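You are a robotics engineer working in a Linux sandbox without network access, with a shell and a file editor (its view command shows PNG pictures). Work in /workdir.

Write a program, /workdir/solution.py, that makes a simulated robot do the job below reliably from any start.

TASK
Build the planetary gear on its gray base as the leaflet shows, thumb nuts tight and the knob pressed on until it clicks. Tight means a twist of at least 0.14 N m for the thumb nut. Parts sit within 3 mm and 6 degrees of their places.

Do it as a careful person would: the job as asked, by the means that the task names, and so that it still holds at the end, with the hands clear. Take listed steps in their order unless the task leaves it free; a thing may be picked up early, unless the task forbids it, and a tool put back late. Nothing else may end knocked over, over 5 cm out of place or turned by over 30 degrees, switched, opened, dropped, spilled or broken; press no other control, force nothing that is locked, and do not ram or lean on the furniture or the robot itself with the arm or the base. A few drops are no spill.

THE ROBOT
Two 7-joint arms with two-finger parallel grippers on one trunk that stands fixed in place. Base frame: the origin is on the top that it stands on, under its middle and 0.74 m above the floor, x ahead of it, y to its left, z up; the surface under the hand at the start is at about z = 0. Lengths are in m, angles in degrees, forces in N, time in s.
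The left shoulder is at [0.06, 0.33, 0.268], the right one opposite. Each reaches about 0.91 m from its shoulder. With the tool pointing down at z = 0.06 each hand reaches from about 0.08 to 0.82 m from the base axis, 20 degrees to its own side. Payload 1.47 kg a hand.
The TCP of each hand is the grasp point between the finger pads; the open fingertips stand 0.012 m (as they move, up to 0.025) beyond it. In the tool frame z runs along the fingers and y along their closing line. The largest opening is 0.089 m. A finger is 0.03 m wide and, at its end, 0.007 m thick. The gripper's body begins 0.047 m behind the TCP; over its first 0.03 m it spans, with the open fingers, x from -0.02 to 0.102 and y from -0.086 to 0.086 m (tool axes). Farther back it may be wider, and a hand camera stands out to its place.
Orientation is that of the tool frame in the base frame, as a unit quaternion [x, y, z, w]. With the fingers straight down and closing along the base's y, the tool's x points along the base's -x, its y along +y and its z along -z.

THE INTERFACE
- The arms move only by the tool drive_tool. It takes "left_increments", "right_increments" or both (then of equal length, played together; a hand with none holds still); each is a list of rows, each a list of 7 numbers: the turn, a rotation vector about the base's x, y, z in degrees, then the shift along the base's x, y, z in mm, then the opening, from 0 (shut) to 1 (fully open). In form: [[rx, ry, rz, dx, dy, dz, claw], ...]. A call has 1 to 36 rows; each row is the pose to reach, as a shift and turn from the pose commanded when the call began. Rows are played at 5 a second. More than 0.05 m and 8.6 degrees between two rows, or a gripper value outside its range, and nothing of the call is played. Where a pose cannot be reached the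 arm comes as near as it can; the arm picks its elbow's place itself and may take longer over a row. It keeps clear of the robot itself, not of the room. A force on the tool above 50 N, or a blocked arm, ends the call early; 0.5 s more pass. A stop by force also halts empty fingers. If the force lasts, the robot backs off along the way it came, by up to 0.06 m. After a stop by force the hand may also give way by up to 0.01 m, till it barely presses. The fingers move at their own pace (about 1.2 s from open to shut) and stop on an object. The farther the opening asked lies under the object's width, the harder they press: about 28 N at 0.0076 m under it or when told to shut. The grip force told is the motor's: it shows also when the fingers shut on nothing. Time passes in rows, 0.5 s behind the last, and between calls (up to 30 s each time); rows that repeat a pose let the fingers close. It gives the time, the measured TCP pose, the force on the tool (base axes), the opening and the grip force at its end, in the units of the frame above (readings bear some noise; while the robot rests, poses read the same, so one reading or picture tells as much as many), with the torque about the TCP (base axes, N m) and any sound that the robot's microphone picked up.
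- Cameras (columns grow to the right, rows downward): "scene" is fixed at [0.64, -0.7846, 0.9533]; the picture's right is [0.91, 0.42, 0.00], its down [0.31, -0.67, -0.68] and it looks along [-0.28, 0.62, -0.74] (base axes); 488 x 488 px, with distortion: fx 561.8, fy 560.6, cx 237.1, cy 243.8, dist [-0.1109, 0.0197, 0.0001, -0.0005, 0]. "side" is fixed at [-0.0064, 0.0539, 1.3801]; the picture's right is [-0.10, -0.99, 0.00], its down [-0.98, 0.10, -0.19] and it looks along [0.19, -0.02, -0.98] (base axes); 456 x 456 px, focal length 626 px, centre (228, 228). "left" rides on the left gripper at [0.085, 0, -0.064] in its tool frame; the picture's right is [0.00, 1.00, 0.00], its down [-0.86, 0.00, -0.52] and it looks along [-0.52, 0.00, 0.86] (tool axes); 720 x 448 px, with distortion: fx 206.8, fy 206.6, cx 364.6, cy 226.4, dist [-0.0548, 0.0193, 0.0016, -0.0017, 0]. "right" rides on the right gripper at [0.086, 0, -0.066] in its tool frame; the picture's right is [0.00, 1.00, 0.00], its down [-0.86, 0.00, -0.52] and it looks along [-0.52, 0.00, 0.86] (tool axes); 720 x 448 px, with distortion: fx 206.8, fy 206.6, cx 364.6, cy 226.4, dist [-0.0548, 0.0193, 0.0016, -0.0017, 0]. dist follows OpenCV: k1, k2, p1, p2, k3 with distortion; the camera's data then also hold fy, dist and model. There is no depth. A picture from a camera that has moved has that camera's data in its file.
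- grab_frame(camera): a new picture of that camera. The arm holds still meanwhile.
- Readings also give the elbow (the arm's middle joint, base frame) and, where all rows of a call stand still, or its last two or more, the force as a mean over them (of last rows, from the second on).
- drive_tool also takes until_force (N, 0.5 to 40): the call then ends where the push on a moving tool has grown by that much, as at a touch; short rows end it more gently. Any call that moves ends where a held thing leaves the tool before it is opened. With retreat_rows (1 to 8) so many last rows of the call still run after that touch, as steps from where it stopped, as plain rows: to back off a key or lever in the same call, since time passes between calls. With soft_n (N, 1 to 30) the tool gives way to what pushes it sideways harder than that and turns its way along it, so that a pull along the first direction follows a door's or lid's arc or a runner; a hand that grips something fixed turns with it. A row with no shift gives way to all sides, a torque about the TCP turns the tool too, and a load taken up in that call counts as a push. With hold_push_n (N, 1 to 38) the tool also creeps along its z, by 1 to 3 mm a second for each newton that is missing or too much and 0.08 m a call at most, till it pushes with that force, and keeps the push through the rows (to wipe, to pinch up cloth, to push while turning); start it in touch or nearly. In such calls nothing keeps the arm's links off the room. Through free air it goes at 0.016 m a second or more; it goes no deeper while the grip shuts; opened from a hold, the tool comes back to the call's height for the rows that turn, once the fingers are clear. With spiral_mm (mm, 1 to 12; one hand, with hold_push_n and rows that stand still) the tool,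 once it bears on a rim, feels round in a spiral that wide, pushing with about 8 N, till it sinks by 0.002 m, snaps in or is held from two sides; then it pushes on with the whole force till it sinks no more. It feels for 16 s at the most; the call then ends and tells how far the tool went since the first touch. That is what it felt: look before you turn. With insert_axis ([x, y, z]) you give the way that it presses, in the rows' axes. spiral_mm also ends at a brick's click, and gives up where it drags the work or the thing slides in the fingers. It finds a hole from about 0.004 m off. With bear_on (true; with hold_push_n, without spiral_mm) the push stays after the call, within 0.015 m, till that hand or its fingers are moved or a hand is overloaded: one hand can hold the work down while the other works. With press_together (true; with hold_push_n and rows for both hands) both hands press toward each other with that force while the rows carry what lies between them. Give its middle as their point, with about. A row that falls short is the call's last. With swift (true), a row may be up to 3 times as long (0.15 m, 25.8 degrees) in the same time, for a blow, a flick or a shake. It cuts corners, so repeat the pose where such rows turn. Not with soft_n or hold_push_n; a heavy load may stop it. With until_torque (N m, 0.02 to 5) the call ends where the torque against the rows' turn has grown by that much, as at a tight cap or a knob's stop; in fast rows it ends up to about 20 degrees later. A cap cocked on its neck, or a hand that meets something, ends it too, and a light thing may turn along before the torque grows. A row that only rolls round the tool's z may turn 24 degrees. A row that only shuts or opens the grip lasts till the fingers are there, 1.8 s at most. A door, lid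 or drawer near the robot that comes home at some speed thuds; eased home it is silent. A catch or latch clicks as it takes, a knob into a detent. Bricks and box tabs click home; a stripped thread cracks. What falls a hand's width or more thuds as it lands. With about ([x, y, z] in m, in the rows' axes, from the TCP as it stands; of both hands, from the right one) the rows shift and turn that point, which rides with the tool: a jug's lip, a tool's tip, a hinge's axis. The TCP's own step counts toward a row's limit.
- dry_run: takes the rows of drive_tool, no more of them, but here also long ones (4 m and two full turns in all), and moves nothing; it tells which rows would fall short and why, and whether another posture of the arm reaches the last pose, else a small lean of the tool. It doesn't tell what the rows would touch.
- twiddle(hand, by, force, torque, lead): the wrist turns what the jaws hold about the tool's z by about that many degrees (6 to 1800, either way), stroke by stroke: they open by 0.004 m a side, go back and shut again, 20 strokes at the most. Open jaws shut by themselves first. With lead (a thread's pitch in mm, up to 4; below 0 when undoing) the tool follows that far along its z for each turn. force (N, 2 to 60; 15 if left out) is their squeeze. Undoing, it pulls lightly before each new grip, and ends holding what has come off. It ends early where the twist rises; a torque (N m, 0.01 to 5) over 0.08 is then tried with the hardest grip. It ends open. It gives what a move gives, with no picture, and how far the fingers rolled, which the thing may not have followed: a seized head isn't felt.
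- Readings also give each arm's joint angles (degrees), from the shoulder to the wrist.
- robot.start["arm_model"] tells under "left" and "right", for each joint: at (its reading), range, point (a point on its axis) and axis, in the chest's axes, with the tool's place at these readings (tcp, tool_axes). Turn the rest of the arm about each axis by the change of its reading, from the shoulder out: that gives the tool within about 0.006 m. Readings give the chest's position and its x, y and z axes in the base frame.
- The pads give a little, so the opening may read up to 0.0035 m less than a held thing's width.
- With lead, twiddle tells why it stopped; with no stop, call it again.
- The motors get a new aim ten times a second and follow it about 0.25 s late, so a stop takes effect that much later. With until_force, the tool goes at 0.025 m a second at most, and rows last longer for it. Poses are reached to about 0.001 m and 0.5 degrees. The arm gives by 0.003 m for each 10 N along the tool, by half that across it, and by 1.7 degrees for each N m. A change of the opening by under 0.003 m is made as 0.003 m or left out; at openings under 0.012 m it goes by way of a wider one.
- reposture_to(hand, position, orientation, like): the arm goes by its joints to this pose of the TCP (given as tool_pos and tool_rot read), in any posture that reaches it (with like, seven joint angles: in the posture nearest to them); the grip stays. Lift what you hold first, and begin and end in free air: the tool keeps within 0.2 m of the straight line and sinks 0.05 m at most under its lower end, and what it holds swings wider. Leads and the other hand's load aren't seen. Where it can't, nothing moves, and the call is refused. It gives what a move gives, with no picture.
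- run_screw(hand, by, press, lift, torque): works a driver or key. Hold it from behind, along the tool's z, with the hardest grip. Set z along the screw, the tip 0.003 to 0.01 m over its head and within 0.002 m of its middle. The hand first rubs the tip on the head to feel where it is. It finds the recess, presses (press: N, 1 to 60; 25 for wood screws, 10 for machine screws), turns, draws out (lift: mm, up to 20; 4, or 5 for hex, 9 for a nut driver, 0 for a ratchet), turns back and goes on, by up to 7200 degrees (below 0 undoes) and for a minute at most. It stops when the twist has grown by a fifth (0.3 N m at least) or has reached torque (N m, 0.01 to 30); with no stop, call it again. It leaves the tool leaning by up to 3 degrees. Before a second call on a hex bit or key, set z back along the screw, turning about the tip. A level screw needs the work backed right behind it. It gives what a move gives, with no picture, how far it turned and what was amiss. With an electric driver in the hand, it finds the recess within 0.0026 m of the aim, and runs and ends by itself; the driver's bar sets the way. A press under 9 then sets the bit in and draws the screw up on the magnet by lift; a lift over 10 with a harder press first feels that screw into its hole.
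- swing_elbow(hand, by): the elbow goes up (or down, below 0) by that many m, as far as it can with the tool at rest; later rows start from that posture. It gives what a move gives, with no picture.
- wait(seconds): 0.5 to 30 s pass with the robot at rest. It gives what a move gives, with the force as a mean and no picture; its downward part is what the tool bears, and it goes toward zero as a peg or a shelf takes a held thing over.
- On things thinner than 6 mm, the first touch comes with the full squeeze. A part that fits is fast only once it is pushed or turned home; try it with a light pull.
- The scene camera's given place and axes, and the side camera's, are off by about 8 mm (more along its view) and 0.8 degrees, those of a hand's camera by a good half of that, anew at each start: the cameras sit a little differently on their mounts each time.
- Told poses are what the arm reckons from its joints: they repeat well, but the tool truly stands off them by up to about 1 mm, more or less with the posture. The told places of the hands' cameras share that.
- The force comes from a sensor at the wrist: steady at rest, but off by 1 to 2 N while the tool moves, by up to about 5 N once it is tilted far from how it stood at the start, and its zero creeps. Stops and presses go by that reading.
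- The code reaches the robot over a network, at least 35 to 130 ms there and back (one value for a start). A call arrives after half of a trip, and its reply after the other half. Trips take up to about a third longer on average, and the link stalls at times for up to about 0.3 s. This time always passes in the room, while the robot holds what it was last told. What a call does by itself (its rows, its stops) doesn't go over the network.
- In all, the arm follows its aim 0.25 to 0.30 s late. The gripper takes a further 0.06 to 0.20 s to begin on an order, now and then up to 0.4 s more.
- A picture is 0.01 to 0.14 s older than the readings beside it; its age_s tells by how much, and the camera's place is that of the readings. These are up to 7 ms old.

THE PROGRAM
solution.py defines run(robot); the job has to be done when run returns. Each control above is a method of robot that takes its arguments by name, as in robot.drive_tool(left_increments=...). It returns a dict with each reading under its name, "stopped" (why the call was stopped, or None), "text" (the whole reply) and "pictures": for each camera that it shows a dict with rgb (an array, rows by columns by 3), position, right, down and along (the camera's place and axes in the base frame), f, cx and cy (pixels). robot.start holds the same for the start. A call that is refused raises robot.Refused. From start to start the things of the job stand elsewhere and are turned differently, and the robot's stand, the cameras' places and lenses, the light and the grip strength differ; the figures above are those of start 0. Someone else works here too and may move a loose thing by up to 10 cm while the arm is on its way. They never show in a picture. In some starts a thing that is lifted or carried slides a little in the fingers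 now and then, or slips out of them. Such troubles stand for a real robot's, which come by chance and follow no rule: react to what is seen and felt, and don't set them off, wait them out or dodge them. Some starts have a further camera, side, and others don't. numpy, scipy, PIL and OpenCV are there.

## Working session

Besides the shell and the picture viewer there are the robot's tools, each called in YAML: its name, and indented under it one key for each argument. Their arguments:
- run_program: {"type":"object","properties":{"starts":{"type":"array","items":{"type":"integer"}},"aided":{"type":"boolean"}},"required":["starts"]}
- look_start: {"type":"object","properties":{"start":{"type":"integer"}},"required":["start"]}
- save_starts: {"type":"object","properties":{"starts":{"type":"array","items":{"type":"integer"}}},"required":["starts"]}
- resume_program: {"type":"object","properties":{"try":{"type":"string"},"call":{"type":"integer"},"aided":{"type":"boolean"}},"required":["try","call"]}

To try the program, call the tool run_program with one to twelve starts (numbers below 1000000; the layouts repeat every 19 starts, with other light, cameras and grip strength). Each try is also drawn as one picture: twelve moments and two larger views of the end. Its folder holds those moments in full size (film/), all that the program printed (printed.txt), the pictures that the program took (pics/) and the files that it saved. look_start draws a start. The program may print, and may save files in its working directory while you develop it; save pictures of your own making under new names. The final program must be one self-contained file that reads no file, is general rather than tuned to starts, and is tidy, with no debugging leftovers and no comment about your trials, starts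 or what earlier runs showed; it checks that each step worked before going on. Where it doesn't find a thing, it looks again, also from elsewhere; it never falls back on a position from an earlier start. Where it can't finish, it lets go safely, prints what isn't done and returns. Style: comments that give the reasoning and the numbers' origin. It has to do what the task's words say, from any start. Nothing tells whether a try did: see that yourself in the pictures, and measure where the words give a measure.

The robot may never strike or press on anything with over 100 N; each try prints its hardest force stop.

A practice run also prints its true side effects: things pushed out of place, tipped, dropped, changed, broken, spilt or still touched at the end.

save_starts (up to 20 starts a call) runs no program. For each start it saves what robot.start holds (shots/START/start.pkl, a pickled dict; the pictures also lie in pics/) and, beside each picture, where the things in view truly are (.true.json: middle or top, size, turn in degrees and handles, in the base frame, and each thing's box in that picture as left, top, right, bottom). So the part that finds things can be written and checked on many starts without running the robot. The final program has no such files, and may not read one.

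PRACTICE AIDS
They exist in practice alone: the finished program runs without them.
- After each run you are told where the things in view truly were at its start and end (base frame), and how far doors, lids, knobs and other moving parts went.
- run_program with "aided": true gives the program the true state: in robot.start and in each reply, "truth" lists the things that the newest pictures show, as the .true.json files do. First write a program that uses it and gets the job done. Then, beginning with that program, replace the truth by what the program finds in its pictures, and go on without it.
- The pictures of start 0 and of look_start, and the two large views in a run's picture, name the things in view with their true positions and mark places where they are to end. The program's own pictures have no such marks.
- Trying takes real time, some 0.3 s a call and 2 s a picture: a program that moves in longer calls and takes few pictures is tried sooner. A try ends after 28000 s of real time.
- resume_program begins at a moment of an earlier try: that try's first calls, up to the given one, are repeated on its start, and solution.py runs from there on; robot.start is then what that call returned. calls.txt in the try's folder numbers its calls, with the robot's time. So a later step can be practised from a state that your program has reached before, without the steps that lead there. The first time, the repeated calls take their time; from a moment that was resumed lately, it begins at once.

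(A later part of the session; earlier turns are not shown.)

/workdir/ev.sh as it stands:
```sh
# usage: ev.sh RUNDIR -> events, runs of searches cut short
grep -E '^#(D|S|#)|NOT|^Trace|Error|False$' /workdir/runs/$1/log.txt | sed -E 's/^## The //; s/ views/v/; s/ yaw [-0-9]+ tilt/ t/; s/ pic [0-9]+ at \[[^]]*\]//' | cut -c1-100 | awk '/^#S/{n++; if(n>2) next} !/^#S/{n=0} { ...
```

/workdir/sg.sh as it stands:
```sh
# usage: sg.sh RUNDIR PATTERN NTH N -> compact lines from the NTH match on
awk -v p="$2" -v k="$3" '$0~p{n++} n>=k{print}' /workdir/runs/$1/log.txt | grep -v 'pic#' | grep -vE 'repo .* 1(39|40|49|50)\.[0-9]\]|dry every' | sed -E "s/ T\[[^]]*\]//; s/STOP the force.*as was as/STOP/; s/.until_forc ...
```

```bash
cd /workdir && for s in 70 71; do echo == $s; sh ev.sh 045_start$s 90; done
```

```text
== 70
#D pin [305.1 111.4 101.9]
pin: it slipped out of the fingers.
#S pin 4v 17s [303.8 110.6 40.7] tilt 0 m0.55 TRUE [1.2 1.4 0.3] t 0
#D hemmed False bottom 17.7 asked 1.0 room 9.3
#D pin [306.3 116.5 101.4]
pin: it slipped out of the fingers.
#S pin 4v 19s [340.9 209.1 15.1] tilt 41 m0.30 TRUE [-42.9 -50.1 13.9] t 0
#D hemmed False bottom -5.0 asked 1.0 room 5.8
pin: it is no longer where it was seen.
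#S pin 4v 12s [324.7 104.6 38.3] tilt 25 m0.28 TRUE [0.3 -13.6 -16.3] t 90
#S pin 4v 16s [331.5 85.4 20.9] tilt 96 m0.33 TRUE [-6.5 5.6 1.1] t 90
#D hemmed True bottom 14.6 asked 2.0 room 2.0
pin: it is no longer where it was seen.
#S pin 4v 21s [327.5 91.0 22.8] tilt 93 m0.32 TRUE [-2.5 -0.0 -0.8] t 90
#D hemmed True bottom 17.7 asked 3.0 room 1.7
pin: it had to be drawn out of a tight spot.
#S pin 4v 17s [313.3 74.3 21.9] tilt 88 m0.52 TRUE [0.7 1.7 0.1] t 90
#D hemmed False bottom 17.1 asked 4.0 room 10.2
pin: it is no longer where it was seen.
#S pin 4v 20s [313.3 74.3 22.6] tilt 93 m0.57 TRUE [0.7 1.7 -0.6] t 90
#D bushing [298.7 135.9 90.9]
bushing: it slipped out of the fingers.
#S bush 4v 7s [295.1 136.8 30.3] tilt 12 m0.65 TRUE [0.9 1.2 -0.3] t 12
#D hemmed True bottom 18.4 asked 1.0 room -1.1
bushing: it had to be drawn out of a tight spot.
#S bush 4v 6s [283.8 142.1 28.5] tilt 1 m0.74 TRUE [1.2 1.9 -0.5] t 0
#D hemmed False bottom 18.4 asked 2.0 room 7.7
#D bushing [299.1 143.1 90.9]
bushing: it slipped out of the fingers.
#S bush 4v 7s [297.5 139.6 30.7] tilt 14 m0.65 TRUE [0.5 1.4 -0.7] t 15
#D hemmed False bottom 18.5 asked 1.0 room 1.1
bushing: the fingers didn't get down beside it.
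#S bush 4v 8s [297.8 139.7 31.0] tilt 15 m0.65 TRUE [1.2 1.3 -1.0] t 15
#D hemmed True bottom 18.7 asked 2.0 room -0.9
bushing: it had to be drawn out of a tight spot.
#S bush 4v 8s [297.9 139.1 30.8] tilt 15 m0.61 TRUE [1.1 1.9 -0.8] t 14
#D hemmed True bottom 18.6 asked 3.0 room -0.1
bushing: it had to be drawn out of a tight spot.
#S bush 4v 7s [297.4 139.0 30.5] tilt 14 m0.62 TRUE [0.6 2.0 -0.5] t 14
#D hemmed True bottom 18.4 asked 4.0 room -0.5
bushing: it had to be drawn out of a tight spot.
#S bush 4v 7s [297.6 138.8 30.7] tilt 14 m0.65 TRUE [0.4 1.2 -0.7] t 14
bushing: the fingers didn't get down beside it.
#S bush 4v 6s [297.6 138.7 30.7] tilt 14 m0.64 TRUE [0.4 1.3 -0.7] t 14
#D planet gear [331.5 122.1 97.9]
planet gear: it slipped out of the fingers.
#S plan 4v 24s [324.9 115.1 39.2] tilt 47 m0.50 TRUE [0.1 0.9 -0.2] t 46
#D hemmed False bottom 17.3 asked 1.5 room 5.4
planet gear: it is held fast.
#S plan 4v 24s [329.5 116.2 43.3] tilt 43 m0.43 TRUE [-0.5 0.8 0.7] t 43
#D hemmed False bottom 21.9 asked 2.5 room 6.1
#D planet gear [304.6 122.4 98.7]
planet gear: it slipped out of the fingers.
#S plan 4v 23s [303.6 123.7 41.5] tilt 43 m0.45 TRUE [1.4 2.3 -0.5] t 41
#D hemmed True bottom 20.3 asked 1.0 room -0.6
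planet gear: the fingers didn't get down beside it.
#S plan 4v 23s [303.9 123.7 41.5] tilt 44 m0.47 TRUE [1.1 2.3 -0.5] t 41
#D hemmed True bottom 20.0 asked 2.0 room -1.9
planet gear: the fingers didn't get down beside it.
#S plan 4v 22s [303.5 123.9 41.2] tilt 42 m0.44 TRUE [1.5 2.1 -0.2] t 41
#D hemmed True bottom 20.1 asked 3.0 room -1.1
planet gear: the fingers didn't get down beside it.
#S plan 4v 21s [303.6 123.8 41.4] tilt 42 m0.43 TRUE [1.4 2.2 -0.4] t 41
#D hemmed True bottom 20.1 asked 4.0 room -0.8
planet gear: the fingers didn't get down beside it.
#S plan 4v 21s [303.5 123.9 41.3] tilt 42 m0.44 TRUE [1.5 2.1 -0.3] t 41
planet gear: the fingers didn't get down beside it.
#S plan 4v 23s [303.7 123.9 41.2] tilt 41 m0.45 TRUE [1.3 2.1 -0.2] t 41
planetary gear is built.
== 71
#D pin [297.7 182.2 101.2]
pin: it slipped out of the fingers.
#S pin 4v 13s [294.2 183.9 40.6] tilt 2 m0.48 TRUE [-2.2 1.1 0.4] t 0
#D hemmed False bottom 17.4 asked 1.0 room 7.8
#D pin [311.1 166.2 102.4]
pin: it slipped out of the fingers.
#S pin 4v 14s [297.5 143.2 22.2] tilt 93 m0.63 TRUE [-2.5 1.8 -0.2] t 90
#D hemmed False bottom 17.1 asked 1.0 room 10.5
bushing: it is no longer where it was seen.
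#S bush 4v 2s [505.9 -90.5 10.0] tilt 0 m0.69 TRUE [-1.9 0.5 0.0] t 0
#D bushing [307.1 180.3 91.2]
bushing: it slipped out of the fingers.
#S bush 4v 7s [283.2 187.1 26.0] tilt 104 m0.49 TRUE [-1.2 0.9 -0.0] t 104
#D hemmed False bottom 17.7 asked 2.0 room 5.1
bushing: it is held fast.
#S bush 4v 7s [282.3 192.3 25.9] tilt 104 m0.48 TRUE [-1.3 0.7 0.1] t 104
#D hemmed False bottom 17.5 asked 3.0 room 3.3
bushing: it is held fast.
#S bush 4v 7s [286.3 196.5 26.1] tilt 104 m0.47 TRUE [-1.3 0.5 -0.1] t 104
#D hemmed True bottom 17.8 asked 4.0 room 1.7
bushing: it had to be drawn out of a tight spot.
#S bush 4v 5s [225.3 225.3 8.3] tilt 104 m0.54 TRUE [-2.3 0.7 -0.3] t 104
bushing: it slipped out of the fingers.
#S bush 4v 4s [216.3 228.1 8.3] tilt 104 m0.55 TRUE [-1.3 0.9 -0.3] t 104
#S bush 4v 2s [483.7 77.2 10.0] tilt 0 m0.66 TRUE [-1.7 0.8 -0.0] t 0
#D bushing [330.1 182.4 91.0]
bushing: it slipped out of the fingers.
#S bush 4v 7s [333.5 185.7 30.9] tilt 15 m0.48 TRUE [-1.5 0.3 -0.9] t 17
#D hemmed True bottom 18.6 asked 1.0 room 0.8
bushing: it had to be drawn out of a tight spot.
#S bush 4v 7s [334.3 165.5 25.9] tilt 103 m0.38 TRUE [-1.3 0.5 0.1] t 104
#D hemmed True bottom 17.5 asked 2.0 room 1.3
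bushing: it had to be drawn out of a tight spot.
#S bush 4v 7s [337.1 164.2 25.6] tilt 104 m0.41 TRUE [-2.1 0.8 0.4] t 104
#D hemmed False bottom 17.3 asked 3.0 room 3.9
#S bush 4v 2s [481.0 79.5 10.0] tilt 0 m0.67 TRUE [-2.0 0.5 0.0] t 0
#D planet gear [310.2 172.1 98.4]
planet gear: it slipped out of the fingers.
#S plan 4v 21s [313.1 172.4 39.3] tilt 28 m0.38 TRUE [-1.1 1.6 0.7] t 32
#D hemmed False bottom 20.8 asked 1.0 room 1.4
planet gear: the fingers didn't get down beside it.
#S plan 4v 20s [312.5 172.6 40.1] tilt 34 m0.36 TRUE [-0.5 1.4 -0.1] t 32
#D hemmed False bottom 20.3 asked 2.0 room 2.5
planet gear: the fingers didn't get down beside it.
#S plan 4v 18s [312.8 172.3 39.0] tilt 29 m0.38 TRUE [-1.8 1.7 1.0] t 32
#D hemmed True bottom 20.2 asked 3.0 room -0.1
planet gear: it had to be drawn out of a tight spot.
#S plan 4v 20s [312.6 173.4 38.5] tilt 26 m0.45 TRUE [-1.6 1.6 0.5] t 27
#D hemmed True bottom 20.5 asked 4.0 room 0.4
planet gear: it had to be drawn out of a tight spot.
#S plan 4v 20s [311.2 181.6 30.8] tilt 1 m0.53 TRUE [-2.2 0.4 1.2] t 0
#D planet gear [320.1 201.9 98.2]
planet gear: it slipped out of the fingers.
#S plan 4v 18s [324.0 199.1 39.7] tilt 47 m0.40 TRUE [-2.0 -0.1 -0.7] t 46
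#D hemmed False bottom 17.8 asked 1.0 room 4.2
planet gear: it is held fast.
#S plan 4v 17s [322.2 198.3 39.7] tilt 49 m0.31 TRUE [-1.2 0.7 0.3] t 50
#D hemmed False bottom 17.7 asked 2.0 room 10.6
planet gear: it slipped out of the fingers.
#S plan 4v 20s [319.4 205.2 47.3] tilt 49 m0.38 TRUE [-1.4 0.8 -0.3] t 47
#D hemmed False bottom 25.3 asked 3.0 room 9.3
#B False
planet gear: the base seems to have moved.
planetary gear is built.
```

```bash
cd /workdir && for s in 78 79; do echo == $s; sh ev.sh 045_start$s 110; done
```

```text
== 78
#D pin [332.6 272.8 101.3]
pin: it slipped out of the fingers.
#S pin 4v 15s [344.4 266.3 21.3] tilt 82 m0.29 TRUE [4.6 -5.3 0.7] t 90
pin: it slipped out of the fingers.
pin: stopped (left hand): the held thing left the tool; the commanded pose is now the measured one.
#S pin 4v 17s [298.1 278.8 20.2] tilt 90 m0.48 TRUE [1.9 -0.8 1.8] t 90
#D hemmed True bottom 16.1 asked 2.5 room 1.1
pin: it is no longer where it was seen.
#S pin 4v 14s [352.8 245.6 24.3] tilt 88 m0.59 TRUE [-4.8 0.4 -2.3] t 90
#D hemmed False bottom 19.4 asked 3.5 room 11.4
#S pin 4v 15s [292.1 278.0 22.6] tilt 89 m0.37 TRUE [0.9 -0.0 -0.6] t 90
#D hemmed True bottom 18.0 asked 0.5 room -0.4
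pin: it had to be drawn out of a tight spot.
#S pin 4v 14s [284.8 278.9 22.0] tilt 91 m0.45 TRUE [1.2 -0.9 -0.0] t 90
#D hemmed False bottom 17.6 asked 1.5 room 5.7
#S pin 4v 3s [233.1 -81.3 4.0] tilt 90 m0.85 TRUE [6.9 -0.7 -0.0] t 90
#D hemmed False bottom 0.0 asked 2.0 room 17.3
#D pin [316.9 277.8 109.4]
pin: it slipped out of the fingers.
#S pin 4v 14s [293.0 284.8 40.4] tilt 1 m0.50 TRUE [1.0 -0.8 0.6] t 180
#D hemmed False bottom 17.3 asked 3.0 room 8.4
#D bushing [307.9 272.0 90.7]
bushing: it slipped out of the fingers.
#S bush 4v 6s [281.6 262.0 25.8] tilt 104 m0.52 TRUE [1.4 0.0 0.2] t 104
#D hemmed False bottom 17.5 asked 1.0 room 3.3
#S bush 4v 2s [229.0 -45.9 8.3] tilt 104 m0.64 TRUE [1.0 -0.1 -0.3] t 104
#D hemmed False bottom 0.0 asked 1.5 room 17.3
#S bush 4v 2s [238.8 -39.3 10.0] tilt 0 m0.73 TRUE [1.2 0.3 -0.0] t 0
#D bushing [297.4 275.4 91.5]
bushing: it slipped out of the fingers.
#S bush 4v 7s [293.6 275.1 30.3] tilt 12 m0.68 TRUE [1.4 -0.1 -0.3] t 12
#D hemmed True bottom 18.5 asked 1.0 room 0.3
bushing: it had to be drawn out of a tight spot.
#S bush 4v 8s [305.7 260.1 25.9] tilt 104 m0.41 TRUE [1.3 -0.1 0.1] t 104
#D hemmed True bottom 17.6 asked 2.0 room 1.3
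bushing: it had to be drawn out of a tight spot.
#S bush 4v 8s [315.2 250.7 26.1] tilt 105 m0.44 TRUE [1.8 -0.7 -0.1] t 104
#D hemmed True bottom 17.8 asked 3.0 room -1.8
bushing: it had to be drawn out of a tight spot.
#S bush 4v 6s [322.0 214.6 26.0] tilt 104 m0.50 TRUE [1.0 -0.6 0.0] t 104
#D hemmed False bottom 17.7 asked 4.0 room 6.7
#S bush 4v 1s [238.3 -40.3 10.0] tilt 0 m0.71 TRUE [1.7 0.3 -0.0] t 0
planet gear: no hand can get at it.
#D planet gear [301.2 286.8 99.1]
planet gear: it slipped out of the fingers.
#S plan 4v 22s [299.4 286.5 42.3] tilt 58 m0.43 TRUE [1.6 -0.5 -0.3] t 62
#D hemmed True bottom 19.6 asked 1.0 room -0.1
planet gear: it had to be drawn out of a tight spot.
#S plan 4v 21s [300.7 280.3 39.0] tilt 90 m0.48 TRUE [1.3 -0.3 -0.0] t 90
#D hemmed True bottom 18.4 asked 2.0 room -0.5
planet gear: it had to be drawn out of a tight spot.
#S plan 4v 16s [286.8 264.6 39.0] tilt 91 m0.48 TRUE [1.2 -0.6 -0.0] t 90
#D hemmed False bottom 18.4 asked 3.0 room 7.0
planet gear: no hand can get at it.
planet gear: no hand can get at it.
planet gear: the fingers didn't get down beside it.
#S plan 4v 4s [129.7 261.6 10.0] tilt 0 m0.62 TRUE [1.3 0.4 -0.0] t 0
planet gear: the fingers didn't get down beside it.
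#S plan 4v 4s [129.7 261.6 10.0] tilt 0 m0.66 TRUE [1.3 0.4 0.0] t 0
planet gear: the fingers didn't get down beside it.
#S plan 4v 4s [129.7 261.6 10.0] tilt 0 m0.65 TRUE [1.3 0.4 0.0] t 0
planet gear: the fingers didn't get down beside it.
#S plan 4v 4s [129.7 261.7 10.0] tilt 0 m0.61 TRUE [1.3 0.3 0.0] t 0
planet gear: the fingers didn't get down beside it.
#S plan 4v 4s [129.7 261.5 10.0] tilt 0 m0.62 TRUE [1.3 0.5 -0.0] t 0
planet gear: the fingers didn't get down beside it.
#S plan 4v 4s [129.8 261.7 10.0] tilt 0 m0.62 TRUE [1.2 0.3 -0.0] t 0
planet gear: the fingers didn't get down beside it.
#S plan 4v 4s [129.6 261.8 10.0] tilt 0 m0.64 TRUE [1.4 0.2 -0.0] t 0
## Stopped: the planet gear could not be built in. Not done: planet gear
== 79
#D pin [327.0 180.3 101.9]
pin: it slipped out of the fingers.
#S pin 4v 18s [347.1 193.7 22.6] tilt 94 m0.42 TRUE [1.9 -0.7 -0.6] t 90
#D hemmed True bottom 17.0 asked 1.0 room -0.9
pin: it had to be drawn out of a tight spot.
#S pin 4v 11s [378.7 211.0 20.5] tilt 89 m0.39 TRUE [0.3 0.0 1.5] t 90
#D hemmed False bottom 16.0 asked 2.0 room 2.6
#D pin [307.5 159.6 102.3]
pin: it slipped out of the fingers.
#S pin 4v 16s [305.9 160.1 39.9] tilt 1 m0.51 TRUE [-0.9 -0.1 1.1] t 0
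#D hemmed False bottom 16.8 asked 1.0 room 9.5
#D bushing [302.1 187.4 90.2]
bushing: it slipped out of the fingers.
#S bush 4v 7s [301.1 185.9 30.7] tilt 17 m0.56 TRUE [-0.1 1.1 -0.7] t 16
#D hemmed True bottom 18.3 asked 1.0 room -1.7
bushing: it had to be drawn out of a tight spot.
#S bush 4v 7s [273.6 196.7 28.8] tilt 1 m0.63 TRUE [-0.6 0.3 -0.8] t 0
#D hemmed True bottom 18.7 asked 2.0 room 0.8
bushing: it had to be drawn out of a tight spot.
#S bush 4v 6s [267.1 202.9 29.1] tilt 1 m0.66 TRUE [-1.1 1.1 -1.1] t 0
#D hemmed True bottom 19.0 asked 3.0 room 1.4
bushing: it had to be drawn out of a tight spot.
#S bush 4v 6s [260.9 212.6 28.7] tilt 1 m0.64 TRUE [-0.9 0.4 -0.7] t 0
#D hemmed False bottom 18.6 asked 4.0 room 7.8
#D bushing [308.4 169.0 90.7]
bushing: it slipped out of the fingers.
#S bush 4v 7s [307.4 162.2 30.9] tilt 15 m0.64 TRUE [-0.4 0.8 -0.9] t 16
#D hemmed False bottom 18.6 asked 1.0 room 2.1
#C bush pic 141 NOT TRUE [-3.7 4.0 -0.0] t 0
bushing: it doesn't seem to sit in its place.
#S bush 4v 7s [294.8 151.9 31.1] tilt 11 m0.46 TRUE [-1.8 2.1 -3.1] t 0
#D hemmed False bottom 19.4 asked 2.0 room 8.9
#C bush pic 153 NOT TRUE [0.2 0.0 -0.0] t 0
bushing: it doesn't seem to sit in its place.
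#S bush 4v 3s [297.9 149.0 28.6] tilt 1 m0.62 TRUE [-0.9 1.0 -0.6] t 0
#D planet gear [316.9 166.6 98.2]
planet gear: it slipped out of the fingers.
#S plan 4v 25s [316.7 166.8 36.1] tilt 24 m0.52 TRUE [-0.7 1.2 0.9] t 23
#D hemmed True bottom 18.7 asked 1.5 room -0.3
planet gear: it had to be drawn out of a tight spot.
#S plan 4v 21s [310.6 171.7 31.0] tilt 11 m0.54 TRUE [-0.6 0.3 1.0] t 11
#D hemmed True bottom 17.2 asked 2.5 room 1.2
#D planet gear [322.3 198.9 97.8]
planet gear: it slipped out of the fingers.
#S plan 4v 21s [323.3 195.7 49.1] tilt 56 m0.48 TRUE [-1.3 -0.7 -0.1] t 56
#D hemmed False bottom 26.4 asked 1.0 room -1.5
#C plan pic 196 NOT TRUE [-2.7 0.1 1.0] t 3
planet gear: it doesn't seem to sit in its place.
#S plan 4v 6s [294.5 148.7 31.4] tilt 2 m0.58 TRUE [-0.5 1.3 1.6] t 3
planetary gear is built.
```

```bash
cd /workdir && sh sg.sh 045_start79 '^#D pin' 2 75
```

```text
#D pin [307.5 159.6 102.3]
 280 driv l 472 [307.5 159.6 162.7] y150.7 F[0.2 1.1 -0.2] g0.0   
## The pin: it slipped out of the fingers.
#S pin pic 86 at [308 160] 4 views 16s [305.9 160.1 39.9] tilt 1 m0.51 TRUE [-0.9 -0.1 1.1] yaw 0 tilt 0
#D hemmed False bottom 16.8 asked 1.0 room 9.5
#F pin pin[306 160]51
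 290 driv l 506 [305.8 160.1 103.2] y126.1 F[-0.2 0.6 -0.1] g22.0 {uf5}  
 292 driv l 512 [305.1 159.3 58.8] y125.7 F[0.0 0.8 -0.1] g22.0 {uf4}  
 293 driv l 514 [305.2 159.3 58.8] y125.7 F[-0.1 0.7 0.1] g7.9   
 294 driv l 516 [305.1 159.2 79.2] y125.7 F[0.0 0.9 -0.5] g7.9 {uf9}  
 295 driv l 517 [305.2 160.0 160.1] y125.7 F[-0.2 0.7 -0.4] g7.9   
 296 repo l 519 [298.8 149.4 160.0] y171.1 F[0.2 0.8 -0.4] g7.9   
 297 driv l 520 [298.5 150.2 89.9] y171.1 F[0.0 0.7 -0.4] g7.9   
#H pin pic 88 took [0.0 0.0 0.0] TRUE [-0.2 -0.2 1.0] yaw 0 tilt 0
#B True
 299 driv l 523 [299.4 150.0 63.0] y171.1 F[0.2 1.0 -0.3] g7.9 {uf4}  
 300 driv l 524 [299.4 150.3 57.5] y171.1 F[-0.2 1.1 0.2] g7.9 {uf8} STOP 
#H pin pic 89 took [0.0 0.0 0.0] TRUE [-0.1 -0.3 1.4] yaw 0 tilt 0
 302 driv l 528 [299.3 151.0 46.2] y171.1 F[-0.1 0.2 0.1] g7.9 {'spiral': 2 STOP it sank and bears again, or is held from two
 303 driv l 529 [299.3 151.0 46.1] y170.9 F[-0.2 0.8 -0.1] g14.4   
 304 driv l 530 [299.5 150.6 91.1] y170.9 F[0.1 0.6 -0.1] g14.4   
#C pin pic 90 [-0.0 -0.1 -0.1] m0.66 ok TRUE [-0.7 1.1 0.0] yaw 0 tilt 0
#F bushing bus[490 -39]75 bus[147 119]72 bus[236 -138]76
 306 driv l 532 [298.8 151.0 140.2] y171.1 F[0.3 1.1 -0.2] g14.4   
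 309 driv l 541 [490.3 -39.2 60.0] y135.0 F[0.4 0.7 -0.1] g25.6 {uf5}  
 311 driv l 543 [489.7 -40.2 30.8] y135.0 F[-0.1 0.9 -0.3] g25.6 {uf4}  
 312 driv l 544 [489.7 -40.2 30.9] y135.0 F[0.0 0.9 -0.2] g11.9   
 313 driv l 546 [489.4 -39.6 51.4] y135.0 F[0.8 0.7 -0.5] g11.9 {uf9}  
 314 driv l 548 [489.3 -39.5 159.8] y135.0 F[0.0 0.9 -0.2] g11.9   
 315 repo l 550 [349.0 179.4 159.8] y120.3 F[0.5 0.9 -0.3] g11.9   
 316 driv l 551 [350.0 179.1 113.4] y120.3 F[0.5 0.8 -0.5] g11.9   
#H bush pic 93 took [0.0 0.0 0.0] TRUE [-0.9 0.5 -0.5] yaw 0 tilt 0
#B True
 318 driv l 554 [349.1 178.8 85.3] y120.3 F[0.5 0.6 -0.3] g11.9 {uf4}  
 319 driv l 558 [349.4 178.8 49.0] y120.3 F[0.2 1.0 2.3] g11.9 {uf8}  
 320 driv l 559 [349.4 179.1 48.0] y120.3 F[0.7 1.0 -0.1] g18.7   
 321 driv l 561 [349.0 179.2 92.7] y120.3 F[0.2 0.9 -0.3] g18.7   
#C bush pic 94 [-0.2 -0.1 -0.0] m0.53 ok TRUE [-0.2 0.6 0.0] yaw 0 tilt 0
#F bushing bus[147 119]72 bus[236 -138]76
 323 driv l 562 [349.3 179.1 140.6] y120.3 F[0.2 0.7 0.1] g18.7   
 326 driv l 570 [145.9 119.7 60.1] y104.9 F[0.1 0.9 0.0] g25.9 {uf5}  
 328 driv l 572 [145.1 119.6 30.7] y104.9 F[0.3 0.6 0.1] g25.9 {uf4}  
 329 driv l 574 [145.0 119.5 30.6] y104.9 F[-0.1 0.8 -0.1] g11.9   
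 330 driv l 576 [145.0 119.3 50.6] y104.9 F[0.4 0.7 -0.7] g11.9 {uf9}  
 331 driv l 577 [144.9 120.0 159.9] y104.9 F[0.3 0.8 -0.4] g11.9   
 332 repo l 579 [303.2 187.5 160.4] y150.3 F[0.6 1.0 0.0] g11.9   
 333 driv l 581 [301.4 187.2 90.1] y150.2 F[-0.2 0.9 -0.1] g11.9   
 334 driv l 582 [302.1 187.4 90.2] y150.2 F[0.0 0.5 0.2] g11.9   
#D bushing [302.1 187.4 90.2]
 335 driv l 585 [302.0 187.6 150.5] y150.2 F[-0.3 0.8 0.0] g0.0   
## The bushing: it slipped out of the fingers.
#S bush pic 100 at [302 188] 4 views 7s [301.1 185.9 30.7] tilt 17 m0.56 TRUE [-0.1 1.1 -0.7] yaw 0 tilt 16
#D hemmed True bottom 18.3 asked 1.0 room -1.7
 345 driv l 608 [298.7 187.4 139.9] y-176.2 F[0.0 0.9 -0.1] g0.0   
 346 driv l 614 [298.9 186.8 65.4] y-176.2 F[-0.1 1.0 0.5] g0.0 {uf2} STOP 
 347 driv l 619 [258.7 206.1 61.9] y-176.2 F[0.7 0.8 2.3] g0.0 {'hold_push_n': 3}  
 348 driv l 622 [257.9 206.9 139.3] y-176.2 F[0.1 0.8 0.1] g0.0   
## The bushing: it had to be drawn out of a tight spot.
#B now [313.4 179.2 0.0] 0.32
#S bush pic 108 at [261 206] 4 views 7s [273.6 196.7 28.8] tilt 1 m0.63 TRUE [-0.6 0.3 -0.8] yaw 0 tilt 0
#D hemmed True bottom 18.7 asked 2.0 room 0.8
 366 driv l 660 [265.9 203.3 139.9] y139.4 F[-0.1 0.9 0.0] g0.0   
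 367 driv l 666 [266.7 202.9 62.3] y138.9 F[-0.3 1.0 1.0] g0.0 {uf2} STOP 
 368 driv l 672 [233.0 232.5 53.9] y138.9 F[-0.2 0.7 0.0] g0.0 {'hold_push_n': 3}  
 369 driv l 674 [232.9 232.2 141.4] y138.9 F[-0.6 1.2 0.6] g0.0   
## The bushing: it had to be drawn out of a tight spot.
#B now [313.3 179.3 0.0] 0.37
#S bush pic 116 at [240 226] 4 views 6s [267.1 202.9 29.1] tilt 1 m0.66 TRUE [-1.1 1.1 -1.1] yaw 0 tilt 0
#D hemmed True bottom 19.0 asked 3.0 room 1.4
 387 driv l 710 [258.0 206.3 139.9] y160.7 F[-0.2 0.8 -0.3] g0.0   
 388 driv l 716 [257.9 205.9 62.1] y161.1 F[0.0 0.9 0.2] g0.0 {uf2} STOP 
 389 driv l 722 [228.8 239.9 54.9] y161.1 F[-0.3 0.9 -0.4] g0.0 {'hold_push_n': 3}  
 390 driv l 724 [228.3 240.1 140.9] y161.1 F[0.1 1.0 -0.2] g0.0   
## The bushing: it had to be drawn out of a tight spot.
#B now [313.4 179.3 0.0] 0.36
```

```bash
cd /workdir && grep -n 'no hand can' runs/045_start78/log.txt; awk '/no hand can/{n++} n>=2' runs/045_start78/log.txt | grep -v 'pic#' | cut -c1-170 | head -70
```

```text
729:## The planet gear: no hand can get at it.
957:## The planet gear: no hand can get at it.
1041:## The planet gear: no hand can get at it.
## The planet gear: no hand can get at it.
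 756 repo l 1765 [270.2 620.7 380.2] y29.1 F[0.5 -0.6 -0.8] T[0.12 0.07 0.00] g26.8   
 757 repo r 1772 [500.2 -129.6 150.8] y0.0 F[1.0 0.2 0.3] T[-0.03 0.13 0.00] g18.7   
 759 repo r 1774 [629.5 -68.8 150.2] y0.1 F[1.1 0.2 0.1] T[-0.04 0.13 -0.01] g18.7   
 761 repo r 1782 [269.7 -420.3 380.5] y1.7 F[1.1 -0.2 0.3] T[0.03 0.14 0.00] g18.7   
 762 repo l 1788 [184.6 -129.5 149.6] y0.1 F[0.5 -0.3 -0.6] T[0.08 0.07 0.01] g26.8   
 764 repo l 1790 [344.3 -129.9 150.3] y0.2 F[0.4 -0.6 -0.4] T[0.12 0.05 0.01] g26.8   
 766 repo l 1793 [499.2 90.6 149.3] y0.2 F[0.3 -0.3 -0.5] T[0.07 0.04 0.01] g26.8   
 768 repo l 1796 [345.5 90.4 149.9] y0.2 F[0.4 -0.4 -0.6] T[0.08 0.06 0.01] g26.8   
 770 repo l 1798 [185.1 90.0 149.6] y0.2 F[0.4 -0.6 -0.4] T[0.12 0.07 0.02] g26.8   
 772 repo l 1800 [272.6 297.0 150.2] y0.2 F[0.2 -0.5 -0.7] T[0.10 0.02 0.02] g26.8   
 774 repo l 1802 [346.0 310.7 149.6] y14.9 F[0.4 -0.8 -0.3] T[0.13 0.06 0.02] g26.8   
 776 repo l 1805 [499.6 310.2 149.7] y14.9 F[0.4 -0.3 -0.7] T[0.07 0.07 0.02] g26.8   
 778 repo l 1813 [499.2 530.4 150.3] y-0.1 F[0.3 -0.8 -0.5] T[0.14 0.05 0.02] g26.8   
 780 repo l 1814 [344.3 530.6 149.8] y0.0 F[0.5 -0.3 -0.6] T[0.07 0.07 0.02] g26.8   
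 782 repo l 1816 [183.8 530.6 149.8] y-0.1 F[0.0 -0.5 -0.3] T[0.11 0.00 0.02] g26.8   
#F planet gear pla[130 262]55
 784 repo l 1820 [135.5 257.1 140.3] y141.3 F[0.8 -0.6 -1.7] T[0.21 0.26 0.00] g26.8   
   dry left hand would fall short: row 1 (row 1: the arm would meet the robot's body; short by 0.061 m and 0.0 degrees; no clear posture reaches the last pose from here; 
 785 repo l 1823 [132.7 259.7 140.0] y141.4 F[0.5 -0.5 -1.2] T[0.15 0.17 0.00] g26.8   
   dry left hand would fall short: row 1 (row 1: the arm would meet the robot's body; short by 0.065 m and 0.0 degrees; no clear posture reaches the last pose from here; 
 786 repo l 1828 [270.2 620.3 379.9] y29.3 F[0.5 -0.9 -0.7] T[0.15 0.07 0.01] g26.8   
   REFUSED reposture_to it found no way there; nothing moved right [136.1 257.5 140.0]
   REFUSED reposture_to it found no way there; nothing moved left [139.3 265.9 140.0]
   REFUSED reposture_to it found no way there; nothing moved right [131.2 252.4 140.0]
   REFUSED reposture_to it found no way there; nothing moved right [132.4 260.4 140.0]
 787 repo l 1834 [131.4 259.3 140.1] y111.4 F[0.7 -0.9 -1.3] T[0.25 0.17 0.03] g26.8   
   dry left hand would fall short: row 1 (row 1: the arm would meet the robot's body; short by 0.067 m and 0.0 degrees; no clear posture reaches the last pose from here; 
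 788 repo l 1836 [135.0 256.0 140.1] y126.5 F[0.5 -0.9 -1.4] T[0.24 0.18 -0.01] g26.8   
   dry left hand would fall short: row 1 (row 1: the arm would meet the robot's body; short by 0.058 m and 0.0 degrees; another posture of the arm reaches the last pose)
 789 repo l 1840 [293.9 98.7 140.0] y126.5 F[0.7 -0.8 -1.4] T[0.23 0.20 0.01] g26.8   
 790 repo l 1843 [278.5 83.5 139.9] y-98.5 F[0.7 -1.2 -1.3] T[0.32 0.10 0.09] g26.8   
 791 repo l 1846 [128.2 252.0 139.9] y-98.5 F[0.8 -1.0 -1.0] T[0.26 0.12 0.11] g26.8   
   dry left hand would fall short: row 1 (row 1: the arm would meet the robot's body; short by 0.066 m and 0.0 degrees; no clear posture reaches the last pose from here)
 792 repo l 1850 [269.9 620.5 380.5] y29.3 F[0.6 -0.7 -0.7] T[0.13 0.09 0.02] g26.8   
   REFUSED reposture_to it found no way there; nothing moved right [132.9 255.1 140.0]
   REFUSED reposture_to it found no way there; nothing moved right [131.2 259.5 140.0]
   REFUSED reposture_to it found no way there; nothing moved right [139.9 263.4 140.0]
 793 repo l 1856 [132.9 261.1 139.9] y171.6 F[0.3 -0.3 -0.9] T[0.06 0.14 0.00] g26.8   
   dry left hand would fall short: row 1 (row 1: the arm would meet the robot's body; short by 0.07 m and 0.0 degrees; no clear posture reaches the last pose from here)
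 794 repo l 1858 [301.4 104.3 140.2] y171.4 F[0.7 -0.6 -1.3] T[0.10 0.20 -0.02] g26.8   
 795 repo l 1860 [290.6 93.3 139.8] y111.5 F[0.6 -0.7 -1.3] T[0.24 0.16 0.04] g26.8   
 796 repo l 1861 [132.9 255.4 139.9] y111.4 F[0.6 -0.7 -2.0] T[0.29 0.18 0.03] g26.8   
   dry left hand would fall short: row 1 (row 1: the arm would meet the robot's body; short by 0.063 m and 0.0 degrees; no clear posture reaches the last pose from here; 
 797 repo l 1866 [270.0 620.8 380.7] y29.2 F[0.7 -0.5 -0.6] T[0.10 0.09 0.02] g26.8   
   REFUSED reposture_to it found no way there; nothing moved right [136.0 254.3 140.0]
   REFUSED reposture_to it found no way there; nothing moved right [133.1 262.6 140.0]
 798 repo l 1871 [126.4 252.8 140.0] y-113.5 F[0.8 -0.9 -0.9] T[0.24 0.09 0.12] g26.8   
   dry left hand would fall short: row 1 (row 1: the arm would meet the robot's body; short by 0.069 m and 0.0 degrees; no clear posture reaches the last pose from here)
 799 repo l 1874 [275.5 80.4 140.2] y-113.3 F[0.7 -1.0 -0.7] T[0.22 0.09 0.13] g26.8   
 800 repo l 1878 [282.5 87.0 139.8] y81.7 F[0.8 -0.9 -1.7] T[0.30 0.11 0.09] g26.8   
 801 repo l 1881 [129.4 254.3 140.0] y81.4 F[0.5 -1.1 -1.3] T[0.30 0.10 0.07] g26.8   
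   dry left hand would fall short: row 1 (row 1: the arm would meet the robot's body; short by 0.067 m and 0.0 degrees; no clear posture reaches the last pose from here)
 802 repo l 1886 [269.3 620.7 380.4] y29.3 F[0.3 -0.9 -0.5] T[0.15 0.05 0.03] g26.8   
   REFUSED reposture_to it found no way there; nothing moved right [139.2 258.3 140.0]
   REFUSED reposture_to it found no way there; nothing moved right [134.7 256.1 140.0]
 803 repo l 1891 [132.0 259.6 139.9] y126.3 F[0.6 -1.0 -1.4] T[0.25 0.17 -0.01] g26.8   
   dry left hand would fall short: row 1 (row 1: the arm would meet the robot's body; short by 0.064 m and 0.0 degrees; another posture of the arm reaches the last pose)
 804 repo l 1896 [270.1 620.0 380.1] y29.4 F[0.5 -0.8 -0.9] T[0.12 0.08 0.02] g26.8   
   REFUSED reposture_to it found no way there; nothing moved right [132.8 261.1 140.0]
 805 repo l 1900 [132.8 260.5 140.2] y156.7 F[0.4 -1.0 -1.2] T[0.17 0.15 -0.03] g26.8   
   dry left hand would fall short: row 1 (row 1: the arm would meet the robot's body; short by 0.068 m and 0.0 degrees; no clear posture reaches the last pose from here)
 806 repo l 1904 [270.4 620.7 380.4] y29.1 F[0.5 -0.8 -0.6] T[0.12 0.08 0.03] g26.8   
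   REFUSED reposture_to it found no way there; nothing moved right [131.9 259.9 140.0]
   REFUSED reposture_to it found no way there; nothing moved right [133.7 253.0 140.0]
 807 repo l 1910 [131.4 254.8 140.0] y96.6 F[0.9 -0.6 -1.3] T[0.24 0.17 0.09] g26.8   
   dry left hand would fall short: row 1 (row 1: the arm would meet the robot's body; short by 0.066 m and 0.0 degrees; no clear posture reaches the last pose from here)
 808 repo l 1915 [270.1 620.4 380.6] y29.2 F[0.5 -0.5 -0.7] T[0.09 0.08 0.03] g26.8   
   REFUSED reposture_to it found no way there; nothing moved right [137.9 256.1 140.0]
   REFUSED reposture_to it found no way there; nothing moved right [139.9 260.8 140.0]
```

```bash
cd /workdir && awk '/no hand can/{n++} n>=3' runs/045_start78/log.txt | grep -v 'pic#' | grep -vE 'repo l .*(380|379)\.[0-9]\]' | sed -E "s/ T\[[^]]*\]//; s/REFUSED reposture_to it found no way there; nothing moved/REF/; s/dry left hand would fall short: row 1 .row 1://" | cut -c1-140 | tail -n +14 | head -90
```

```text
 832 repo l 1967 [375.4 561.0 149.9] y-0.0 F[0.6 -0.5 -1.0] g26.8   
 834 repo l 1968 [214.7 559.8 150.0] y-0.0 F[0.5 -0.8 -0.8] g26.8   
#F planet gear pla[129 261]54
 836 repo l 1973 [135.3 256.2 140.0] y141.6 F[1.2 -0.6 -1.9] g26.8   
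    the arm would meet the robot's body; short by 0.061 m and 0.0 degrees; no clear posture reaches the last pose from here; it does with th
 837 repo l 1976 [294.8 98.7 139.9] y141.5 F[0.3 -0.5 -1.8] g26.8   
 838 repo l 1980 [312.6 118.6 139.6] y21.7 F[0.4 -0.3 -1.2] g26.8   
   REF left [138.2 264.6 140.0]
 839 repo l 1985 [129.1 257.6 140.3] y96.4 F[0.4 -0.9 -1.3] g26.8   
    the arm would meet the robot's body; short by 0.068 m and 0.0 degrees; no clear posture reaches the last pose from here)
   REF right [134.9 256.2 140.0]
   REF right [130.1 251.1 140.0]
   REF right [130.1 258.2 140.0]
   REF right [131.8 253.9 140.0]
 841 repo l 1997 [130.8 259.1 140.0] y141.4 F[0.5 -0.7 -1.6] g26.8   
    the arm would meet the robot's body; short by 0.067 m and 0.0 degrees; no clear posture reaches the last pose from here; it does with th
 842 repo l 2002 [127.5 250.7 139.8] y-98.6 F[0.6 -0.6 -1.2] g26.8   
    the arm would meet the robot's body; short by 0.066 m and 0.0 degrees; no clear posture reaches the last pose from here)
 843 repo l 2005 [274.6 79.9 140.0] y-98.6 F[0.8 -0.8 -1.4] g26.8   
 844 repo l 2009 [290.4 94.2 139.9] y126.5 F[0.6 -0.4 -1.4] g26.8   
 845 repo l 2011 [133.6 254.4 139.8] y126.5 F[0.8 -1.1 -1.9] g26.8   
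   dry every row is in reach
 847 driv l 2014 [134.5 255.3 100.7] y133.9 F[0.5 -1.0 -1.6] g33.5 {'until_force': 5}  
 849 driv l 2015 [134.2 255.2 99.7] y134.5 F[0.4 -0.8 -1.6] g33.5 {'until_force': 4}  
## The planet gear: the fingers didn't get down beside it.
 850 driv l 2016 [134.2 255.2 99.6] y134.4 F[0.7 -0.8 -1.7] g40.8   
 851 driv l 2018 [134.3 255.5 144.3] y134.3 F[0.5 -0.7 -1.6] g40.8   
 852 driv l 2019 [134.9 255.2 234.0] y134.5 F[0.6 -1.0 -1.9] g40.8   
 853 repo l 2023 [212.4 177.7 140.2] y0.2 F[0.6 -0.6 -0.4] g40.8   
 855 repo l 2025 [212.9 177.5 140.0] y89.9 F[0.5 -0.8 -0.7] g40.8   
 857 repo l 2028 [212.9 177.6 139.8] y-179.8 F[0.8 -0.8 -0.6] g40.8   
 859 repo l 2031 [212.7 177.6 140.5] y-89.9 F[0.2 -0.7 -0.5] g40.8   
#S plan pic 258 at [129 261] 4 views 4s [129.7 261.6 10.0] tilt 0 m0.62 TRUE [1.3 0.4 -0.0] yaw -1 tilt 0
#F planet gear pla[130 262]62
   REF left [138.9 265.2 140.0]
 861 repo l 2038 [293.5 96.8 140.1] y-90.0 F[0.5 -0.9 -0.9] g40.8   
 862 repo l 2042 [291.1 94.5 140.2] y96.5 F[0.7 -1.1 -1.4] g40.8   
   REF left [130.1 258.6 140.0]
 863 repo l 2045 [135.9 256.5 139.9] y141.5 F[0.8 -0.7 -1.8] g40.8   
    the arm would meet the robot's body; short by 0.06 m and 0.0 degrees; no clear posture reaches the last pose from here; it does with the
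   REF right [135.7 256.8 140.0]
   REF right [139.6 262.7 140.0]
   REF right [132.7 261.9 140.0]
   REF left [132.7 261.1 140.0]
   REF left [128.6 254.0 140.0]
   REF right [132.6 254.5 140.0]
   REF left [128.3 251.8 140.0]
   REF right [130.9 251.7 140.0]
   REF right [132.1 259.7 140.0]
 865 repo l 2061 [132.2 259.4 139.9] y141.6 F[0.8 -0.9 -1.4] g40.8   
    the arm would meet the robot's body; short by 0.065 m and 0.0 degrees; no clear posture reaches the last pose from here; it does with th
   REF right [130.8 258.8 140.0]
 867 repo l 2071 [132.5 254.4 139.9] y111.5 F[1.0 -0.8 -1.4] g40.8   
    the arm would meet the robot's body; short by 0.06 m and 0.0 degrees; no clear posture reaches the last pose from here; it does with the
   REF right [135.6 253.6 140.0]
 869 repo l 2081 [131.0 259.0 140.0] y111.6 F[0.4 -0.8 -1.7] g40.8   
    the arm would meet the robot's body; short by 0.065 m and 0.0 degrees; no clear posture reaches the last pose from here; it does with th
 870 repo l 2084 [293.1 96.6 139.7] y111.7 F[0.7 -0.8 -1.3] g40.8   
 871 repo l 2088 [273.7 78.5 139.8] y-113.2 F[1.0 -0.8 -0.9] g40.8   
   REF left [125.8 252.5 140.0]
   REF right [138.8 257.6 140.0]
   REF left [126.7 254.5 140.0]
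   REF right [132.5 260.4 140.0]
   REF right [134.3 255.4 140.0]
 873 repo l 2100 [131.2 259.1 139.3] y126.7 F[0.2 -0.9 -1.6] g40.8   
    the arm would meet the robot's body; short by 0.061 m and 0.0 degrees; another posture of the arm reaches the last pose)
 874 repo l 2102 [131.0 254.1 139.8] y96.6 F[0.6 -0.9 -1.3] g40.8   
    the arm would meet the robot's body; short by 0.066 m and 0.0 degrees; no clear posture reaches the last pose from here)
   REF right [137.5 255.4 140.0]
   REF right [131.5 259.2 140.0]
 876 repo l 2112 [134.5 255.5 139.2] y126.7 F[0.8 -1.4 -1.9] g40.8   
   dry every row is in reach
 878 driv l 2116 [135.3 256.2 99.1] y134.6 F[0.5 -0.8 -1.8] g33.5 {'until_force': 5}  
 880 driv l 2116 [135.4 256.1 99.2] y134.6 F[0.9 -0.8 -2.0] g33.5 {'until_force': 4}  
## The planet gear: the fingers didn't get down beside it.
 881 driv l 2118 [135.4 256.1 99.2] y134.6 F[0.5 -0.8 -1.9] g40.8   
 882 driv l 2119 [135.3 256.4 143.8] y134.6 F[0.7 -0.7 -1.9] g40.8   
 883 driv l 2120 [134.7 256.4 232.0] y134.6 F[0.6 -0.4 -1.9] g40.8   
 884 repo l 2124 [213.5 179.4 139.4] y0.5 F[0.6 -0.7 -1.2] g40.8   
 886 repo l 2127 [213.8 179.4 139.8] y90.6 F[0.5 -0.6 -1.1] g40.8   
 888 repo l 2129 [213.6 179.3 139.6] y-179.3 F[0.6 -0.6 -1.2] g40.8   
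 890 repo l 2132 [213.8 179.5 139.4] y-89.4 F[1.0 -0.4 -1.1] g40.8   
#S plan pic 264 at [130 262] 4 views 4s [129.7 261.6 10.0] tilt 0 m0.66 TRUE [1.3 0.4 0.0] yaw -1 tilt 0
#F planet gear pla[130 262]66
   REF left [138.9 265.2 140.0]
   REF left [132.7 261.2 140.0]
   REF right [139.6 262.7 140.0]
   REF right [132.7 261.9 140.0]
 893 repo l 2147 [135.7 256.6 139.3] y141.4 F[0.6 -0.6 -1.9] g40.8   
    the arm would meet the robot's body; short by 0.06 m and 0.0 degrees; no clear posture reaches the last pose from here; it does with the
```

```bash
cd /workdir && for d in runs/*_start{2,21,40,59,78,97,116}; do [ -f $d/log.txt ] && echo $d refused $(grep -c REFUSED $d/log.txt) short $(grep -c 'would fall short' $d/log.txt) calls $(wc -l < $d/calls.txt); done; for d in runs/04[23]_*; do echo $d refused $(grep -c REFUSED $d/log.txt) short $(grep -c 'hand would fall short' $d/log.txt) calls $(wc -l < $d/calls.txt); done
```

```text
runs/022_start2 refused 0 short 0 calls 70
runs/034_start59 refused 16 short 0 calls 437
runs/035_start59 refused 0 short 164 calls 172
runs/036_start78 refused 14 short 12 calls 1248
runs/045_start78 refused 153 short 69 calls 1115
runs/037_start97 refused 0 short 1 calls 1630
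runs/043_start116 refused 0 short 1 calls 1054
runs/042_start100 refused 1 short 0 calls 630
runs/042_start101 refused 2 short 0 calls 540
runs/042_start102 refused 2 short 0 calls 504
runs/042_start103 refused 14 short 0 calls 604
runs/042_start104 refused 9 short 0 calls 610
runs/042_start105 refused 0 short 0 calls 510
runs/042_start106 refused 0 short 0 calls 521
runs/042_start107 refused 2 short 0 calls 602
runs/042_start108 refused 0 short 0 calls 516
runs/042_start109 refused 2 short 0 calls 695
runs/043_start110 refused 3 short 0 calls 746
runs/043_start111 refused 12 short 0 calls 806
runs/043_start112 refused 1 short 0 calls 830
runs/043_start113 refused 1 short 0 calls 613
runs/043_start114 refused 4 short 0 calls 541
runs/043_start115 refused 7 short 0 calls 403
runs/043_start116 refused 0 short 1 calls 1054
runs/043_start117 refused 2 short 0 calls 617
runs/043_start118 refused 2 short 0 calls 502
```

```bash
cd /workdir && grep -n -A14 -E '^#F planet gear pla\[1[0-9]{2} 2[5-9]' runs/043_start116/log.txt | sed -E "s/ T\[[^]]*\]//" | cut -c1-330 | head -40; echo; grep -A8 -E '^#F planet gear pla\[1[0-9]{2} 2[5-9]' runs/037_start97/log.txt | sed -E "s/ T\[[^]]*\]//" | cut -c1-250 | head -14;  echo; grep -E 'it does with' runs/045_start78/log.txt | cut -c100-330 | sort | uniq -c | sort -rn | head -5
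```

```text
828:#F planet gear pla[131 259]49
829- 671 driv l 934 [298.7 307.6 140.2] y177.2 F[0.2 0.0 0.3] g26.4   
830- 672 repo l 935 [133.0 257.3 140.3] y141.2 F[0.3 0.5 0.7] g26.4   
831-   dry left hand would fall short: row 1 (row 1: the arm would meet the robot's body; short by 0.065 m and 0.0 degrees; no clear posture reaches the last pose from here; it does with the tool turned by [1.0,
832- 673 repo l 936 [135.8 253.3 140.0] y126.4 F[0.3 0.5 0.7] g26.4   
833-   dry every row is in reach
834- 674 pic#176 left
835- 675 driv l 941 [135.7 253.4 63.7] y126.4 F[0.5 0.4 0.9] g34.3 {'until_force': 5}  
836- 676 pic#177 left
837- 677 driv l 943 [135.2 253.5 42.4] y125.1 F[0.4 0.3 0.8] g34.3 {'until_force': 4}  
838- 678 driv l 944 [135.2 253.6 42.4] y125.1 F[0.4 0.6 0.9] g18.8   
839- 679 driv l 946 [135.6 253.5 62.4] y125.1 F[0.6 0.6 0.3] g18.8 {'until_force': 9}  
840- 680 driv l 948 [135.4 253.3 160.0] y125.1 F[0.5 0.4 0.5] g18.8   
841- 681 repo l 950 [263.3 -68.0 159.8] y120.2 F[0.5 0.5 0.5] g18.8   
842- 682 driv l 952 [263.3 -66.8 72.4] y119.6 F[0.6 0.7 0.7] g18.8   

#F planet gear pla[130 260]55
 261 driv l 465 [297.7 308.6 140.1] y-169.7 F[0.3 0.1 0.0] g26.5   
 262 repo l 466 [132.4 258.1 140.3] y140.8 F[0.6 0.3 0.7] g26.5   
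   dry left hand would fall short: row 1 (row 1: the arm would meet the robot's body; short by 0.065 m and 0.0 degrees; no clear posture reaches the last pose from here; it does with the tool turned by [0.0,
 263 repo l 468 [134.8 253.7 140.2] y126.2 F[0.2 0.4 0.5] g26.5   
   dry every row is in reach
 264 pic#81 left
 265 driv l 472 [134.8 253.7 63.6] y126.3 F[0.5 0.6 0.6] g34.5 {'until_force': 5}  
 266 pic#82 left

      8 5 m and 0.0 degrees; no clear posture reaches the last pose from here; it does with the tool turned by [1.0,
      6  m and 0.0 degrees; no clear posture reaches the last pose from here; it does with the tool turned by [9.0, 
      4 5 m and 0.0 degrees; no clear posture reaches the last pose from here; it does with the tool turned by [-26.
      4 1 m and 0.0 degrees; no clear posture reaches the last pose from here; it does with the tool turned by [0.0,
      2 7 m and 0.0 degrees; no clear posture reaches the last pose from here; it does with the tool turned by [1.0,
```

```bash
cd /workdir && grep -E '^#(F|S|C|#)' runs/043_start116/log.txt | cut -c1-90 | awk '{print NR": "$0}' | sed -n 1,100p | cut -c1-80
```

```text
1: #F bearing bea[450 215]69 kno[134 -117]89 thu[448 117]74 spa[453 457]76 car[3
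2: #F bearing bea[240 -61]0 kno[134 -117]89 spa[453 457]76 car[346 539]64 bus[31
3: #F bearing bea[240 -61]0 spa[453 457]76 car[346 539]64 bus[318 120]60 pla[485
4: #F bearing bea[240 -62]0 kno[135 -117]77 spa[453 457]76 car[346 539]64 bus[31
5: #F bearing bea[240 -62]0 kno[135 -117]90 spa[453 457]76 car[346 539]64 bus[31
6: #C bear pic 134 [-0.2 -0.1 -0.4] m0.79 ok 
7: #F pin pin[387 47]0 pin[387 87]0 pin[388 127]0
8: #C pin pic 138 [0.1 -0.0 -0.3] m0.42 ok 
9: #F pin pin[387 88]0 pin[388 128]0
10: #C pin pic 143 [0.0 -0.0 -0.2] m0.29 ok 
11: #F pin pin[387 127]0
12: #C pin pic 147 [0.1 0.2 -0.5] m0.60 ok 
13: #F bushing bus[318 120]60 bus[196 34]63 bus[471 402]64
14: #C bush pic 151 [0.1 0.0 -0.5] m0.58 ok 
15: #F bushing bus[196 34]63 bus[471 402]64
16: #C bush pic 155 [-0.0 -0.1 0.4] m0.60 ok 
17: #F bushing bus[471 402]64
18: #C bush pic 161 [-0.0 -0.1 -0.0] m0.60 ok 
19: #F planet gear pla[485 1]57 pla[363 -68]54 pla[131 259]49
20: ## The planet gear: it is no longer where it was seen.
21: #S plan pic 167 at [486 1] 4 views 5s [436.0 -60.3 10.0] tilt 0 m0.67 
22: #F planet gear pla[436 -60]67 pla[363 -68]54 pla[131 259]49
23: #C plan pic 171 [0.1 0.0 -0.1] m0.51 ok 
24: #F planet gear pla[364 -68]51 pla[131 259]49
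25: #C plan pic 175 [0.0 -0.1 -0.6] m0.53 ok 
26: #F planet gear pla[131 259]49
27: #F planet gear pla[260 -61]0
28: #C plan pic 181 [0.0 -0.1 -0.1] m0.49 ok 
29: #F sun gear sun[246 150]55
30: #C sun  pic 185 [0.0 -0.1 -0.1] m0.39 ok 
31: #F ring gear rin[170 504]51
32: #C ring pic 189 [-0.3 -0.3 0.0] m0.56 ok 
33: #F spacer spa[231 67]78 spa[537 -67]70 spa[452 457]67
34: #C spac pic 194 [-0.0 0.1 1.8] m0.45 ok 
35: #F spacer spa[537 -67]70 spa[452 457]67
36: #C spac pic 198 [-0.0 0.0 1.7] m0.39 ok 
37: #F spacer spa[452 457]67
38: #C spac pic 203 [0.0 0.0 1.9] m0.34 ok 
39: #F carrier car[346 538]57
40: ## The carrier: the base seems to have moved.
41: #F carrier car[480 579]0
42: #F carrier car[480 578]0
43: #C carr pic 232 [0.0 -0.1 1.3] m0.39 ok 
44: #F thumb nut thu[448 117]69 thu[533 125]69 thu[531 208]66
45: #C thum pic 236 [-0.0 0.0 -0.2] m0.58 ok 
46: #F thumb nut thu[531 208]68 thu[533 125]56
47: #C thum pic 244 [0.0 -0.1 -0.3] m0.59 ok 
48: #F thumb nut thu[534 124]63
49: #C thum pic 252 [0.0 -0.1 -0.2] m0.55 ok 
50: #F knob kno[135 -117]74
51: #C knob pic 261 [-0.0 -0.1 -1.9] m0.53 ok 
52: ## The planetary gear is built.
```

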